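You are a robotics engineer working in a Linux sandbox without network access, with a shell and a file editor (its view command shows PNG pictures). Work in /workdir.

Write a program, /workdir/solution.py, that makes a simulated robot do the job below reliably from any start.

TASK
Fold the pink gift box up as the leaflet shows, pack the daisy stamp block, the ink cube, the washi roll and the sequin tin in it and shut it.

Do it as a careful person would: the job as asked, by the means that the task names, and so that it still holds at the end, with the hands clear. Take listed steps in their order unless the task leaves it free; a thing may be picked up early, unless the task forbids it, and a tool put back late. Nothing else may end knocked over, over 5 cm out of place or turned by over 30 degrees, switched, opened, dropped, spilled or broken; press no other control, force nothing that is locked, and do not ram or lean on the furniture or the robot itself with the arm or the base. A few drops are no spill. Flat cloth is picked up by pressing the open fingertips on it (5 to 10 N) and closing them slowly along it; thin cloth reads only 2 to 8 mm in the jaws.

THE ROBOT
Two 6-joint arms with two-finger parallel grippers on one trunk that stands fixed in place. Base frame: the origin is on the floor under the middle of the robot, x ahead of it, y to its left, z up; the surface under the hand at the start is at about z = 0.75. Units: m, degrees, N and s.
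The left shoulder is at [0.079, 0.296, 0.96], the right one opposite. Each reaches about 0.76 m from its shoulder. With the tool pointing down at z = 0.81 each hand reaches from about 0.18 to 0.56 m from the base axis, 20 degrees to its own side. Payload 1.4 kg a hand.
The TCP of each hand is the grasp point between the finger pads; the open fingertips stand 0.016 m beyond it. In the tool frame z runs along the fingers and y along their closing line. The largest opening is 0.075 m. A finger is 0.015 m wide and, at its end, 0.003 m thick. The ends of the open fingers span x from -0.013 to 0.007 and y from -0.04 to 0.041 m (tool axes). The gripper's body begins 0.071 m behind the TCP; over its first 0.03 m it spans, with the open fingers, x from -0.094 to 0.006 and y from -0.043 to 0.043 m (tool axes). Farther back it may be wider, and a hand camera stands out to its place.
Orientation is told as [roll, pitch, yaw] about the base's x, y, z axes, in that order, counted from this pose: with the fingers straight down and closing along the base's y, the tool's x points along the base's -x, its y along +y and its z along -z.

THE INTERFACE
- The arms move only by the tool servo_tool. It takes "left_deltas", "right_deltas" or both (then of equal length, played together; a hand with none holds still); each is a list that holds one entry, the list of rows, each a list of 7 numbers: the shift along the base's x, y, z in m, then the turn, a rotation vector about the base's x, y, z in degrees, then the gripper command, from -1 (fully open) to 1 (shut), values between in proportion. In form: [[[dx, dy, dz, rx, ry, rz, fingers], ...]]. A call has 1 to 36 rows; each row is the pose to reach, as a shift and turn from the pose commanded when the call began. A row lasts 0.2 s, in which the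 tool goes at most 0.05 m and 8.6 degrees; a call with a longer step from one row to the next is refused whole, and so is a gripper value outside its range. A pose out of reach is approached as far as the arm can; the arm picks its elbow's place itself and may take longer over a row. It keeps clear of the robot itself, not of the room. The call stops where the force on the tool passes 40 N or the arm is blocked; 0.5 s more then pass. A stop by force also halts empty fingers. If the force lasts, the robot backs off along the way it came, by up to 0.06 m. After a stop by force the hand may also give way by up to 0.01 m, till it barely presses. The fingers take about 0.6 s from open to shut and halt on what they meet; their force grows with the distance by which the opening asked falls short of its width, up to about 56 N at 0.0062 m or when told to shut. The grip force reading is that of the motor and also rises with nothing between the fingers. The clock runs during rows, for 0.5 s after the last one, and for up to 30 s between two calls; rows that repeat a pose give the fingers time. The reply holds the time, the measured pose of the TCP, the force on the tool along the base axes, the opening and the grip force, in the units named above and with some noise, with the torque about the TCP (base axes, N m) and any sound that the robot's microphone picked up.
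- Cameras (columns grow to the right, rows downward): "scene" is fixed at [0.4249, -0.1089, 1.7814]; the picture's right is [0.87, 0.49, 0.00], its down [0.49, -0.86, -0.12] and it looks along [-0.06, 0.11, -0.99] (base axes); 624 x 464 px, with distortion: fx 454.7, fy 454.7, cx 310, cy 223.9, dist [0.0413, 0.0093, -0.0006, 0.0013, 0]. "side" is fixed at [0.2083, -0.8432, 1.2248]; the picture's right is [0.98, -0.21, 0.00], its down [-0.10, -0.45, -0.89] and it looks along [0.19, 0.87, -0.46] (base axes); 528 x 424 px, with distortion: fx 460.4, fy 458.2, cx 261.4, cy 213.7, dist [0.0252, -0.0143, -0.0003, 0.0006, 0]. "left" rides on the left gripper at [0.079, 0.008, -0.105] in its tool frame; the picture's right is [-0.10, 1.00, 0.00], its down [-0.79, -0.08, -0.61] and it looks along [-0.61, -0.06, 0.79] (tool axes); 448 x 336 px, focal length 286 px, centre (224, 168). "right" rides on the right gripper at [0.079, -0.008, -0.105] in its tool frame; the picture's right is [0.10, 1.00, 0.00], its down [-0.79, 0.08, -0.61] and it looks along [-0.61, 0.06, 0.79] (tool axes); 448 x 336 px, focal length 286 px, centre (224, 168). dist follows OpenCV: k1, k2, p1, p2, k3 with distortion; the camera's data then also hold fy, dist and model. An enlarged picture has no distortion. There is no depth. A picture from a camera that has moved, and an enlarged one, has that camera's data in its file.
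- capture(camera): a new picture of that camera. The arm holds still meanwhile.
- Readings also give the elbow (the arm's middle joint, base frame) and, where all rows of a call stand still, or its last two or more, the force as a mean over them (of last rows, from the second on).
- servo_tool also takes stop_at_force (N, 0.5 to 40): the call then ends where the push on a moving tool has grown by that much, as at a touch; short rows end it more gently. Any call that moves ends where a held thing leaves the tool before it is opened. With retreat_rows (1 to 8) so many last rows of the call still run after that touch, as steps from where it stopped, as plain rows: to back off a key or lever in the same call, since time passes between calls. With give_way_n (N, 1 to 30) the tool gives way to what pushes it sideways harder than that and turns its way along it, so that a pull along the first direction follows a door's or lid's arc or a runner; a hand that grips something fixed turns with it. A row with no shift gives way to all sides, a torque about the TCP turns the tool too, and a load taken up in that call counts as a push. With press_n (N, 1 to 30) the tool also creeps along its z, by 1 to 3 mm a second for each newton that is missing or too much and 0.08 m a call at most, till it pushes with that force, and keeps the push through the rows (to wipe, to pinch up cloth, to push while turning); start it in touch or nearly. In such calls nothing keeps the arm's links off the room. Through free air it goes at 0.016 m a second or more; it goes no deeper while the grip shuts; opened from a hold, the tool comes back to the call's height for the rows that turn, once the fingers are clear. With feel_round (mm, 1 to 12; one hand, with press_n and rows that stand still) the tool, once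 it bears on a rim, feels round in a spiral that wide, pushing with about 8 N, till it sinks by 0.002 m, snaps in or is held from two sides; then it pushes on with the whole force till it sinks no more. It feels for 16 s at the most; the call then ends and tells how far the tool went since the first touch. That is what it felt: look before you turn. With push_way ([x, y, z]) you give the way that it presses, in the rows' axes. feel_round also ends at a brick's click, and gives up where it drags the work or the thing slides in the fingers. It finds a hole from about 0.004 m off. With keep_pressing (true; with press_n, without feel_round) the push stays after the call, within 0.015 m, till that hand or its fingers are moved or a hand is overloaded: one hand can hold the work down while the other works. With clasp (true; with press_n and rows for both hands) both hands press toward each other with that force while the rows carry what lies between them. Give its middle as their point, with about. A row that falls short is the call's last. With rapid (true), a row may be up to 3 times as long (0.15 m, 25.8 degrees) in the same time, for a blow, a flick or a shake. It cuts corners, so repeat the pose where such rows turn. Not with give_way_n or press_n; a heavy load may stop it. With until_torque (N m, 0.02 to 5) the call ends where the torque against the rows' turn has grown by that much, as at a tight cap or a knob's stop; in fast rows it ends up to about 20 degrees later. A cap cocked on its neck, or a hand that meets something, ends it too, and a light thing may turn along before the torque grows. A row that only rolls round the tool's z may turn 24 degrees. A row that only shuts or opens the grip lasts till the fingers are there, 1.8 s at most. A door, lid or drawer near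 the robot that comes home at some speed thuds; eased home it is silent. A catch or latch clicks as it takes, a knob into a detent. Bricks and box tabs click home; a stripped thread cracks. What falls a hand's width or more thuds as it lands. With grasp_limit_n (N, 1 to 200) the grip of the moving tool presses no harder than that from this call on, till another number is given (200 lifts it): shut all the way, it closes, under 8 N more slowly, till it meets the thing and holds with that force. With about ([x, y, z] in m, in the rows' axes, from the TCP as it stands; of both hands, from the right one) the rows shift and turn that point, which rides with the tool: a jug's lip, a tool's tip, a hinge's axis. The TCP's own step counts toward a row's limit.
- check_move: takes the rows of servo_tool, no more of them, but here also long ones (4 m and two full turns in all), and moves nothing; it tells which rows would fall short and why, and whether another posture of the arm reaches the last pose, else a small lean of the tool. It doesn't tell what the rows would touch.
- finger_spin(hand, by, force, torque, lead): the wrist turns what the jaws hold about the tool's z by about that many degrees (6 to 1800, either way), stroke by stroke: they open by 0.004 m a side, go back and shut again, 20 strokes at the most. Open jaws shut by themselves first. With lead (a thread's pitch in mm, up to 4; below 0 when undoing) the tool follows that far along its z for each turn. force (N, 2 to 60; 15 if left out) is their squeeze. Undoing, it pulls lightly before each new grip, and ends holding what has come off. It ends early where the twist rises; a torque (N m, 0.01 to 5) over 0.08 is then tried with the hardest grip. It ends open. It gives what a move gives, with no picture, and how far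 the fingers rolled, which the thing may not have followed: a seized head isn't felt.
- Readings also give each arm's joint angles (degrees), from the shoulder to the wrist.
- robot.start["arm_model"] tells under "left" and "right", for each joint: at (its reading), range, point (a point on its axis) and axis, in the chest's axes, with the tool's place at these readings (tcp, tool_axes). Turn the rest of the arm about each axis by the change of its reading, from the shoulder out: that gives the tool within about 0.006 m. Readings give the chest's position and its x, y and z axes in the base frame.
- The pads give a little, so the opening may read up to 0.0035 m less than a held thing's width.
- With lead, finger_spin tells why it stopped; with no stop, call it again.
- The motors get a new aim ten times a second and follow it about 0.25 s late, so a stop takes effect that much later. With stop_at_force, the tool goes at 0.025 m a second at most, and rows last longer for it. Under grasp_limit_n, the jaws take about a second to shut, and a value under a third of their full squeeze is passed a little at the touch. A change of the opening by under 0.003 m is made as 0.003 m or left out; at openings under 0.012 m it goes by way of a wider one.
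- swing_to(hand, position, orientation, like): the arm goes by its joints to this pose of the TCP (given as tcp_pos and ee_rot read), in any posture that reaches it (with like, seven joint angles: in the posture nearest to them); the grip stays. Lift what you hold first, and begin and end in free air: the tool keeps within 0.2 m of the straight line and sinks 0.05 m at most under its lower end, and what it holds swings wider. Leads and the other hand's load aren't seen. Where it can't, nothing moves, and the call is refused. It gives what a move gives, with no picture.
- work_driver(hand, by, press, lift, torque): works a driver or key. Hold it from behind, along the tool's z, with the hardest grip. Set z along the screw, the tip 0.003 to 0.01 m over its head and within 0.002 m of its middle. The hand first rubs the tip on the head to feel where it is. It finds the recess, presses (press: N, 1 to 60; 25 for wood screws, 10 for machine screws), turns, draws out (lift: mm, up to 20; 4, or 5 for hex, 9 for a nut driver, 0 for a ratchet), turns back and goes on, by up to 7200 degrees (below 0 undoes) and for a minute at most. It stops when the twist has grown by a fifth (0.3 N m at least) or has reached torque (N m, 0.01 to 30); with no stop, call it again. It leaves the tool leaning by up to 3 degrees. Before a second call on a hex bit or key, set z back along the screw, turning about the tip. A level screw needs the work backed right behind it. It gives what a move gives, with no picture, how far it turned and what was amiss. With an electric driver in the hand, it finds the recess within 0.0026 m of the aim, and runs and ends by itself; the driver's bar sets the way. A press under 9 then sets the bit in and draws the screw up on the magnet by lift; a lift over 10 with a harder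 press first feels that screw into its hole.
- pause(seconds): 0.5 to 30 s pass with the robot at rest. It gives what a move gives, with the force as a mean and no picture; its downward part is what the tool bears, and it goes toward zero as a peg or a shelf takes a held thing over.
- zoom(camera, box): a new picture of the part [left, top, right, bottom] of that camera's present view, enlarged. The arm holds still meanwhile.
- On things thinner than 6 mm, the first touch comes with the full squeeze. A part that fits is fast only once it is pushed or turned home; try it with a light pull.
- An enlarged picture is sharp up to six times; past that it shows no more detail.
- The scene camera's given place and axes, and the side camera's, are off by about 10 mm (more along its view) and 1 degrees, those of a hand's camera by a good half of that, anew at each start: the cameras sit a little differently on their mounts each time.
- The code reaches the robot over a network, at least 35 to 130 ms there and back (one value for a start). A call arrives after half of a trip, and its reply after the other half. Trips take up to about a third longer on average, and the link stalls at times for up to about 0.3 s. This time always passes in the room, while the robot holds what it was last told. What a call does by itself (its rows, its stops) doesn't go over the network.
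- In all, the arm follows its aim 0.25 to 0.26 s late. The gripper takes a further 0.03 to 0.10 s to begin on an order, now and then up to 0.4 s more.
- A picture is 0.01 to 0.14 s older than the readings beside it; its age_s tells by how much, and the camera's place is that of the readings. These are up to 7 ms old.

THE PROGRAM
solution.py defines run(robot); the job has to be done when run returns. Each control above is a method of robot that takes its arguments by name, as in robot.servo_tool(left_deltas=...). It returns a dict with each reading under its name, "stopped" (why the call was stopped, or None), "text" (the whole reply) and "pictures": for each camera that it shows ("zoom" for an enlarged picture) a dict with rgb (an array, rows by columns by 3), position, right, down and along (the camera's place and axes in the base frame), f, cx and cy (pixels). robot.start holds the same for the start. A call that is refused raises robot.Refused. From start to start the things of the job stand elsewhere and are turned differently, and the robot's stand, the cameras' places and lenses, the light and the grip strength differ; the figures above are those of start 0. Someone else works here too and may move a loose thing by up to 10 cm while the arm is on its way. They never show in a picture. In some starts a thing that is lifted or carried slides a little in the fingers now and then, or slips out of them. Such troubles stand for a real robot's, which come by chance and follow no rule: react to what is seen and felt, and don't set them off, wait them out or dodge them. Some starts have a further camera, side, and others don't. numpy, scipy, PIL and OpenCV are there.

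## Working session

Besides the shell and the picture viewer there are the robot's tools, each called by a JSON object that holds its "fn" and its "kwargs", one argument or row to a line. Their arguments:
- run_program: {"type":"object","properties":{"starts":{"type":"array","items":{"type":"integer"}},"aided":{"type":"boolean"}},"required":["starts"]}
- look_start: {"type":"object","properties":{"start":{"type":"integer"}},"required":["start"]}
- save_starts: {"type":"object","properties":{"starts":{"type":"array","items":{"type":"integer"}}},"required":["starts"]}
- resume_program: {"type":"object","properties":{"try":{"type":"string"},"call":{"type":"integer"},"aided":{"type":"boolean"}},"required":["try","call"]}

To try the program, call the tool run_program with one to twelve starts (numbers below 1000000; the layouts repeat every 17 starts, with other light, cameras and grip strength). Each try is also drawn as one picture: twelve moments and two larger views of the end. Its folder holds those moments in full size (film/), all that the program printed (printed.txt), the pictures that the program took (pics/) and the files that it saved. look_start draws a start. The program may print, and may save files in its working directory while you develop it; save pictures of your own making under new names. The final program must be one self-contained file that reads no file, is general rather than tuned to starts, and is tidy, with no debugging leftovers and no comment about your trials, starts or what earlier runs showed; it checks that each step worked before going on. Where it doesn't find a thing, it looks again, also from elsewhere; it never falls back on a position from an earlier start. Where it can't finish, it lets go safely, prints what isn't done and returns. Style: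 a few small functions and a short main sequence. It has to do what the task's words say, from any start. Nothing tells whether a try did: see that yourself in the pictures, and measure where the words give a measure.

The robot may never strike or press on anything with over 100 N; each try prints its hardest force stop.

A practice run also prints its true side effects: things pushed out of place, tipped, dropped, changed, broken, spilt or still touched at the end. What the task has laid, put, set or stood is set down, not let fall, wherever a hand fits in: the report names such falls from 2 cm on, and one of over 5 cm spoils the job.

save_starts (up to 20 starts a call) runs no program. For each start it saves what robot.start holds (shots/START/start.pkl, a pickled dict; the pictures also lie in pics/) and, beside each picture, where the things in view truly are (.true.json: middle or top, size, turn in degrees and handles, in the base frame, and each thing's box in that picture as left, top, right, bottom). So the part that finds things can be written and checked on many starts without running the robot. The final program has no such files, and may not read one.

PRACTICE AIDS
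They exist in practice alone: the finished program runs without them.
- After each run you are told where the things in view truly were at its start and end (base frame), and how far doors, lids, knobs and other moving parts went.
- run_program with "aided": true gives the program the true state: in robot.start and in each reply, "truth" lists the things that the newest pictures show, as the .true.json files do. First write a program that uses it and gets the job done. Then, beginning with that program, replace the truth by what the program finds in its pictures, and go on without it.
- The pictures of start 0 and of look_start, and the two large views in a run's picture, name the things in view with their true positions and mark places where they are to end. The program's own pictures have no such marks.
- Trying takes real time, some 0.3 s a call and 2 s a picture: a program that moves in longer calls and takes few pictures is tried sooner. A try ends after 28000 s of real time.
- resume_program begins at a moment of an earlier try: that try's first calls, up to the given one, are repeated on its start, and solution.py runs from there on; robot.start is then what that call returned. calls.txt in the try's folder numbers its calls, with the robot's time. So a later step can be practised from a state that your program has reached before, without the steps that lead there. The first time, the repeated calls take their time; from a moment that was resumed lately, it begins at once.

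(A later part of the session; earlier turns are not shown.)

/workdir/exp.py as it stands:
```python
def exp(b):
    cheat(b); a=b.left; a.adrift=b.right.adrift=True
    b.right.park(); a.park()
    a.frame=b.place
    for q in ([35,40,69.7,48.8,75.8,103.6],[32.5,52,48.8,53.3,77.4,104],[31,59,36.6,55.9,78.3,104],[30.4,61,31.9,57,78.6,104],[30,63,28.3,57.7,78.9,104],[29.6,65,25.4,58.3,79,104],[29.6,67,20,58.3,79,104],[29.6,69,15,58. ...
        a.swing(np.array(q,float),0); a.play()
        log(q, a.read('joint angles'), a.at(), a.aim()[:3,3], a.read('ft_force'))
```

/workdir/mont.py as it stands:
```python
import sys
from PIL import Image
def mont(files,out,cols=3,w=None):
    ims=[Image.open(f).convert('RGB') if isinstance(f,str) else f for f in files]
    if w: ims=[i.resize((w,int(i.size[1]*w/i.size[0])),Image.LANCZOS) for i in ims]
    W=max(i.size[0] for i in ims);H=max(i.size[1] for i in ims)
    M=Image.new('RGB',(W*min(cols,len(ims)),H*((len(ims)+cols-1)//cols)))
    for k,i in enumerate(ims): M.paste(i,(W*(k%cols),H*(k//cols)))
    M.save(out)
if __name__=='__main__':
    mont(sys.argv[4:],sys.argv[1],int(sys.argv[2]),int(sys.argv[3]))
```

```bash
cd /workdir && ls && wc -l src/*.py && cat mk.py v.sh
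```

```text
exp.py
kin.py
kin2.py
lib0.py
lib1.py
mk.py
mont.py
off.py
pics
runs
shots
solution.py
src
start0
v.sh
vis0.py
   74 src/a_geom.py
  246 src/b_arm.py
   69 src/c_box.py
  232 src/d_eye.py
   70 src/dev.py
  222 src/e_steps.py
  913 total
#!/usr/bin/env python3
"""mk.py first last [run]  : dev build ; mk.py final"""
import sys,glob,os
src=''.join(open(f).read() for f in sorted(glob.glob('/workdir/src/[a-z]_*.py')))
if sys.argv[1]=='final':
    src=''.join(l for l in src.splitlines(True) if not l.rstrip().endswith('#dev'))
else:
    a,b=int(sys.argv[1]),int(sys.argv[2]); state=''
    if a:
        d=glob.glob(f'/workdir/runs/{sys.argv[3]}*')[0]; n,state=open(f'{d}/ck_{a}.txt').read().split('\n'); print('resume',os.path.basename(d),n)
    src+=f"\nFIRST,LAST,STATE,PICS,KEEP={a},{b},{state!r},{os.environ.get('PICS',1)},{os.environ.get('KEEP',1)}\n"+open('/workdir/src/dev.py').read()
if os.environ.get('EXP'): src+=open('/workdir/exp.py').read()+'\nSTEPS[FIRST:]=[("exp",exp)]\n'
compile(src,'solution.py','exec'); open('/workdir/solution.py','w').write(src)
#!/bin/bash
# v.sh cols width [run]  : log + montage of s_*.png
rm -f /tmp/m0.png; d=$(ls -d /workdir/runs/${3}*|tail -1); echo $d; cat $d/log.txt; ls $d/s_*.png >/dev/null 2>&1 && python3 /workdir/mont.py /tmp/m0.png ${1:-6} ${2:-260} $d/s_*.png
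exit 0
```

```bash
cd /workdir && cat src/a_geom.py src/b_arm.py src/c_box.py
```

```text
"""Fold the pink gift box, pack the four craft things in it and shut it.

Lengths are in mm, angles in degrees, forces in N. The world frame is the robot's
base frame lifted to the table top.
"""
import re

import cv2
import numpy as np
from numpy.linalg import inv, norm
from scipy.optimize import least_squares
from scipy.spatial.transform import Rotation

X, Y, Z = np.eye(3)
DOWN = np.diag([-1.0, 1.0, -1.0])


class Stuck(Exception):
    """A step cannot be carried out."""


# ---------------------------------------------------------------- geometry

def world(metres):
    return np.array(metres) * 1000 - 750 * Z


def turn(axis, degrees):
    return cv2.Rodrigues(np.asarray(axis, float) * np.radians(degrees))[0]


def rotvec(R):
    return np.degrees(Rotation.from_matrix(R).as_rotvec())


def pose(at=(0, 0, 0), R=np.eye(3)):
    T = np.eye(4)
    T[:3, :3], T[:3, 3] = R, at
    return T


def about(point, axis, degrees):
    R = turn(axis, degrees)
    return pose(point - R @ point, R)


def nudge(x):
    return pose(x[:3], turn(x[3:], 1))


def between(A, B):
    """Shift and rotation vector that lead from pose A to pose B."""
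    return np.r_[B[:3, 3] - A[:3, 3], rotvec(B[:3, :3] @ A[:3, :3].T)]


def advance(A, step):
    return pose(A[:3, 3] + step[:3], turn(step[3:], 1) @ A[:3, :3])


def apply(T, points):
    return np.asarray(points, float) @ T[:3, :3].T + T[:3, 3]


def sin(degrees):
    return np.sin(np.radians(degrees))


def cos(degrees):
    return np.cos(np.radians(degrees))


def stated_pose(picture):
    axes = np.c_[picture["right"], picture["down"], picture["along"]]
    return pose(world(picture["position"]), Rotation.from_matrix(axes).as_matrix())


# ---------------------------------------------------------------- the arms

JOINTS = [0, 1, 3, 4, 5, 6]
STIFFNESS = np.radians([80, 80, 80, 10, 10, 10]) * 1000  # N mm per degree
FRICTION = np.array([0.37, 0.31, 0.33, 0.8, 0.85, 0.9])  # degrees that a joint trails
FRICTION_PER_LEVER = np.array([0, 2.33, 2.3, 5, 5, 0]) / 1000
SAG_PER_LEVER = np.array([0, 2.5, 0, 9, 13, 0]) / 1000
FLEX = np.array([0.06, 0.05, 0.05, 0.9, 1, 0.9]) / 1000  # degrees per N mm that the readings miss
BACKLASH = 0.11
# Spread of what is calibrated: joint zeros, joint gains, arm base, camera mount.
ERROR_SPREAD = np.r_[[1.5] * 3, [4] * 3, [0.5] * 6, [20] * 3, [1.5] * 3, [0.5] * 6]
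TIPS = pose(16 * Z)


def in_short_steps(last, rows):
    steps = []
    for goal, fingers in rows:
        step = between(last, goal)
        n = int(max(norm(step[:3]) / 48, norm(step[3:]) / 8.2)) + 1
        steps += [(advance(last, step * (k + 1) / n), fingers) for k in range(n)]
        last = goal
    return steps


class Arm:
    """A soft arm, steered by where its fingertips truly are.

    Moves are given in `frame`. They lead the point between the fingertips or, with
    finger = 1 or -1, the tip on that side of the tool's y.
    """

    def __init__(self, robot, name):
        self.robot, self.name, self.reply = robot, name, robot.start
        model, chest = robot.start["arm_model"][name], world(robot.start["chest position"])
        self.home, ranges, points, axes = (np.array(model[key])[JOINTS]
                                           for key in ("at", "range", "point", "axis"))
        self.low, self.high = ranges.T
        self.low[2] = 30  # a straighter elbow does not follow its commands
        self.points, self.axes = points * 1000 + chest, axes / norm(axes, axis=1)[:, None]
        tool_axes = Rotation.from_matrix(np.transpose(model["tool_axes"])).as_matrix()
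        self.tool = self.command = pose(np.array(model["tcp"]) * 1000 + chest, tool_axes)
        self.mount = inv(self.tool) @ stated_pose(robot.start["pictures"][name])
        self.errors, self.frame = np.zeros(len(ERROR_SPREAD)), np.eye(4)
        self.q, self.way, self.trim = self.home.copy(), np.zeros(6), np.zeros(6)
        self.gap, self.finger, self.push = 75.0, 0, np.zeros(3)
        self.rows, self.lost, self.adrift = [], False, False

    def chain(self, q):
        """The TCP as the robot reads it, and each joint's place and axis."""
        T, points, axes = np.eye(4), [], []
        for point, axis, angle in zip(self.points, self.axes, q - self.home):
            points.append(apply(T, point))
            axes.append(T[:3, :3] @ axis)
            T = T @ about(point, axis, angle)
        return T @ self.tool, np.array(points), np.array(axes)

    def torques(self, q, point, force):
        T, points, axes = self.chain(q)
        return (axes * np.cross(apply(T, point) - points, force)).sum(1)

    def true_tool(self, q, way=0, errors=None):
        e = self.errors if errors is None else errors
        slack = SAG_PER_LEVER * self.torques(q, (-44, 0, -120), -Z) - BACKLASH * way
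        q = q + slack + e[:6] + e[6:12] * np.radians(q - self.home)
        return pose(400 * X) @ nudge(e[12:18]) @ pose(-400 * X) @ self.chain(q)[0]

    def true_camera(self, q, way, errors):
        return self.true_tool(q, way, errors) @ nudge(errors[18:]) @ self.mount

    def solve(self, goal, q, true=True):
        """Joint readings that bring the TCP to the goal, and what is then missing."""
        low, high = (self.low + 3, self.high - 3) if true else (self.low - 30, self.high + 30)
        for _ in range(40):
            T, points, axes = self.chain(q)
            miss = between(self.true_tool(q) if true else T, goal) * [1, 1, 1, 2, 2, 2]
            if norm(miss) < 0.03:
                break
            J = np.c_[np.radians(np.cross(axes, T[:3, 3] - points)), 2 * axes].T
            for joint in (2, 5, 3, 0):
                step = np.linalg.solve(J.T @ J + 0.003 * np.eye(6), J.T @ miss)
                if q[joint] == (high if step[joint] > 0 else low)[joint]:
                    J[:, joint] = 0
            step /= max(1, abs(step).max() / 15)
            q = np.clip(q + step, low, high)
        return q, norm(miss)

    def reaches(self, T):
        return self.solve(T @ inv(TIPS), self.home)[1] < 1

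    def first_reachable(self, frame, points, turns):
        """The first of the turns in which the fingertips reach all points."""
        for R in turns:
            if all(self.reaches(frame @ pose(at, R)) for at in points):
                return R
        raise Stuck(f"the {self.name} hand cannot reach")

    def read(self, key):
        return np.array(self.reply[f"{self.name}_{key}"])

    def joints(self):
        R = Rotation.from_euler("xyz", self.read("ee_rot"), degrees=True).as_matrix() @ DOWN
        return self.solve(pose(world(self.read("tcp_pos")), R), self.read("joint angles")[JOINTS], False)[0]

    def opening(self):
        return self.read("opening") * 1000

    def led(self):
        return TIPS @ pose(self.finger * self.gap / 2 * Y)

    def aim(self, q=None):
        return inv(self.frame) @ self.true_tool(self.q if q is None else q) @ self.led()

    def at(self):
        return self.aim(self.joints() - FLEX * self.load())[:3, 3]

    def load(self):
        return self.torques(self.q, self.led()[:3, 3], self.push)

    def queue(self, q, grip=None):
        """Add a row that leads the joints by their friction and by the push that is wanted."""
        self.way = np.clip(self.way + 12 * (q - self.q), -1, 1)
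        self.trim *= np.exp(-abs(q - self.q) / 6)
        self.q = q
        lead = self.friction() * self.way + self.trim + self.load() * (1 / STIFFNESS + FLEX)
        goal = self.chain(np.clip(q + lead, self.low + 1, self.high - 1))[0]
        self.rows.append((goal, np.clip(1 - (self.gap if grip is None else grip) / 37.5, -1, 1)))

    def friction(self):
        return FRICTION + FRICTION_PER_LEVER * abs(self.torques(self.q, (-44, 0, -131), -Z))

    def plan(self, at=None, R=None, gap=None, push=None, grip=None, pace=12, rows=1):
        """Queue a straight move; what is left out stays. `grip` is an opening asked short of `gap`."""
        first, gap0, push0 = self.aim(), self.gap, self.push
        step = between(first, pose(first[:3, 3] if at is None else at, first[:3, :3] if R is None else R))
        gap = gap0 if gap is None else gap
        push = push0 if push is None else self.frame[:3, :3] @ push
        n = int(np.ceil(max(rows, norm(step[:3]) / pace, norm(step[3:]) / min(pace / 2.5, 8),
                            abs(gap - gap0) / min(pace, 20), norm(push - push0) / 4)))
        for t in np.arange(1, n + 1) / n:
            self.gap, self.push = gap0 + (gap - gap0) * t, push0 + (push - push0) * t
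            q, miss = self.solve(self.frame @ advance(first, step * t) @ inv(self.led()), self.q)
            if miss > 2: log('IK short', self.name, round(miss), q)  #dev
            if miss > 15:
                raise Stuck(f"the {self.name} hand cannot reach")
            self.queue(q, grip)
        return self

    def play(self, squeeze=25):
        """Send the queued rows. Where something leaves the grip, note it and go on."""
        rows, self.rows = self.rows, []
        while rows:
            rows = in_short_steps(self.command, rows)
            part = rows[:36]
            deltas = [np.r_[between(self.command, T) / [1e3, 1e3, 1e3, 1, 1, 1], fingers].tolist()
                      for T, fingers in part]
            self.reply = self.robot.servo_tool(**{f"{self.name}_deltas": [deltas]}, grasp_limit_n=squeeze)
            remarks(self.reply)  #dev
            self.command, done = part[-1][0], len(part)
            if self.reply["stopped"] or "out of reach" in self.reply["text"]:
                self.command, self.adrift = self.chain(self.joints())[0], True
                lost = re.search(r"in row (\d+).*left the tool", self.reply["text"])
                if not lost:
                    self.q, self.push, self.way, self.trim = self.joints(), 0 * Z, np.zeros(6), np.zeros(6)
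                    raise Stuck(f"the {self.name} arm was held up")
                self.lost, done = True, min(int(lost[1]), len(rows) - 1)
            rows = rows[done:]

    def go(self, *args, squeeze=25, **kwargs):
        self.plan(*args, **kwargs).play(squeeze)

    def insist(self, least, most):
        """Push harder, within limits, where the card keeps the fingers from their aim."""
        for _ in range(3):
            axes = self.frame[:3, :3]
            levers = np.array([self.torques(self.q, self.led()[:3, 3], axis) for axis in axes.T])
            give = np.radians(levers / STIFFNESS) @ levers.T + np.eye(3)
            push = self.push @ axes + 0.7 * np.linalg.solve(give, self.aim()[:3, 3] - self.at())
            push = np.clip(push, least, most)
            if norm(give @ (push - self.push @ axes)) < 1.5:
                break
            self.go(push=push)

    def settle(self, within=1.2):
        """Trim away what friction has left between the aim and the readings."""
        for _ in range(3):
            if norm(self.at() - self.aim()[:3, 3]) < within:
                break
            miss, friction = self.q - self.joints(), self.friction()
            held = friction * self.way + self.trim + miss
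            off = abs(miss) > [0.05, 0.05, 0.07, 0.12, 0.15, 0.3]
            self.way = np.where(off, np.sign(miss), self.way)
            trim = np.where(held * self.way > 0.6 * friction, held, 0.85 * friction * self.way)
            self.trim = np.where(off, trim - friction * self.way, self.trim)
            self.go()

    def swing(self, q, height):
        """Queue a move through free air, joint by joint, that stays above a height."""
        first = self.q
        n = int(abs(q - first).max() / 5) + 2
        for t in np.arange(1, n + 1) / n:
            self.queue(self.raised(first + (q - first) * (0.5 - cos(180 * t) / 2), height))

    def raised(self, q, height):
        T = self.true_tool(q)
        return self.solve(pose(max(0, height - (T @ TIPS)[2, 3]) * Z) @ T, q)[0]

    def rise(self, height):
        """Go up into free air. After a stop the commanded pose is unknown, so it is set anew there."""
        self.push = 0 * Z
        self.swing(self.raised(self.q, height), -50)
        if self.adrift:
            self.play()
            self.reply = self.robot.swing_to(
                hand=self.name, position=(self.command[:3, 3] / 1000 + 0.75 * Z).tolist(),
                orientation=Rotation.from_matrix(self.command[:3, :3] @ DOWN).as_euler("xyz", degrees=True).tolist(),
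                like=self.read("joint angles").tolist())
            remarks(self.reply)  #dev
            self.adrift = False

    def travel(self, frame, at, R, gap, finger=0, height=100):
        """Rise, cross over at a safe height and come down to a pose in a new frame."""
        self.rise(height)
        self.frame, self.gap, self.finger = frame, gap, finger
        q, miss = self.solve(frame @ pose(at, R) @ inv(self.led()), self.home)
        if miss > 15:
            raise Stuck(f"the {self.name} hand cannot reach")
        self.swing(self.raised(q, height), height)
        self.plan().go(at, R, rows=2)

    def park(self):
        self.rise(200)
        self.gap = 75
        self.swing(np.array([-50, 10, 90, 75, 90, 0]), 150)
        self.play()

    def touch(self):
        """Come down until the fingers bear, and take where they stand as the aim."""
        for _ in range(15):
            self.go(self.aim()[:3, 3] - 3 * Z)
            if _ > 6: log('touch', self.at(), self.aim()[:3, 3], self.read('ft_force'))  #dev
            if self.read("ft_force")[2] > 2 and self.at()[2] - self.aim()[2, 3] > 4:
                self.q = self.joints()
                return
        raise Stuck("the fingers found nothing to bear on")


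# ---------------------------------------------------------------- the box
# In the box's frame x points to the side that is far from the robot, y to the front wall.

def mirrored(half):
    return half + [(-x, y) for x, y in half[::-1]]


def cut_pattern():
    """Each panel's parent, the way it sticks out, its crease's place that way, its outline."""
    panels = {
        "base": (None, Y, 0, mirrored([(96.5, -86.5), (96.5, 86.5)])),
        "front": ("base", Y, 86.5, mirrored([(97.7, 86.5), (97.7, 134.7)])),
        "top": ("front", Y, 134.7, mirrored([(93.5, 134.7), (93.5, 141.3)])),
        "inner": ("top", Y, 141.3, mirrored([(93.5, 141.3), (91, 186.5), (70, 186.5),
                                             (70, 189.3), (36, 189.3), (36, 186.5)])),
        "back": ("base", -Y, 86.5, mirrored([(96.5, -134.7), (96.5, -86.5)])),
        "lid": ("back", -Y, 134.7, mirrored([(92.3, -297.5), (92.3, -134.7)])),
        "flap": ("lid", -Y, 297.5, mirrored([(76, -336.5), (87.5, -297.5)])),
    }
    for s, which in ((1, "far"), (-1, "near")):
        side = f"{which} side"
        for name, parent, out, crease, outline in (
                ("side", "base", s * X, 96.5, [(96.5, -83.3), (144.5, -83.3), (144.5, 83.3), (96.5, 83.3)]),
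                ("front ear", side, Y, 83.3,
                 [(99.5, 83.3), (142.6, 83.3), (142.6, 122), (133, 142.3), (99.5, 142.3)]),
                ("back ear", side, -Y, 83.3,
                 [(99.5, -138.3), (133, -138.3), (142.6, -119), (142.6, -83.3), (99.5, -83.3)]),
                ("wing", "lid", s * X, 92.3, [(92.3, -290), (132, -274.5), (132, -184), (125, -170),
                                              (116, -156), (105, -145.5), (92.3, -140)])):
            panels[f"{which} {name}"] = (parent, out, crease, [(s * x, y) for x, y in outline][::s])
    return panels


PANELS = cut_pattern()
SLOTS = [[(a, 77.5), (a, 81.7), (b, 81.7), (b, 77.5)] for a, b in ((35, 71.2), (-71.2, -35))]
HALF_CARD = 1.5


def inside(outline, points):
    a = np.array(outline)
    d, y = np.roll(a, -1, 0) - a, points[:, 1, None] - a[:, 1]
    crossed = ((y < 0) != (y < d[:, 1])) & (points[:, 0, None] < a[:, 0] + y * d[:, 0] / (d[:, 1] + 1e-9))
    return crossed.sum(1) % 2 == 1


def rim_points():
    """Points round all panels: place, outward normal, panel number, whether the edge is cut."""
    outlines = [panel[3] for panel in PANELS.values()]
    found = []
    for number, outline in [*enumerate(outlines), *((0, slot) for slot in SLOTS)]:
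        corners = np.c_[outline, np.zeros(len(outline))]
        for a, edge in zip(corners, np.roll(corners, -1, 0) - corners):
            n = int(norm(edge) / 4)
            found += [(a + edge * (k + 0.5) / n, np.cross(edge, Z) / norm(edge), number) for k in range(n)]
    points, normals, numbers = map(np.array, zip(*found))
    beyond = sum(inside(outline, points + 0.2 * normals).astype(int) for outline in outlines + SLOTS)
    return points, normals, numbers, beyond != 1


RIM, RIM_NORMAL, RIM_PANEL, RIM_CUT = rim_points()


def panel_poses(place, angles):
    poses = {None: place @ pose(HALF_CARD * Z)}
    for name, (parent, out, crease, _) in PANELS.items():
        poses[name] = poses[parent] @ about(crease * out, np.cross(out, Z), angles[name])
    return np.array([poses[name] for name in PANELS])
```

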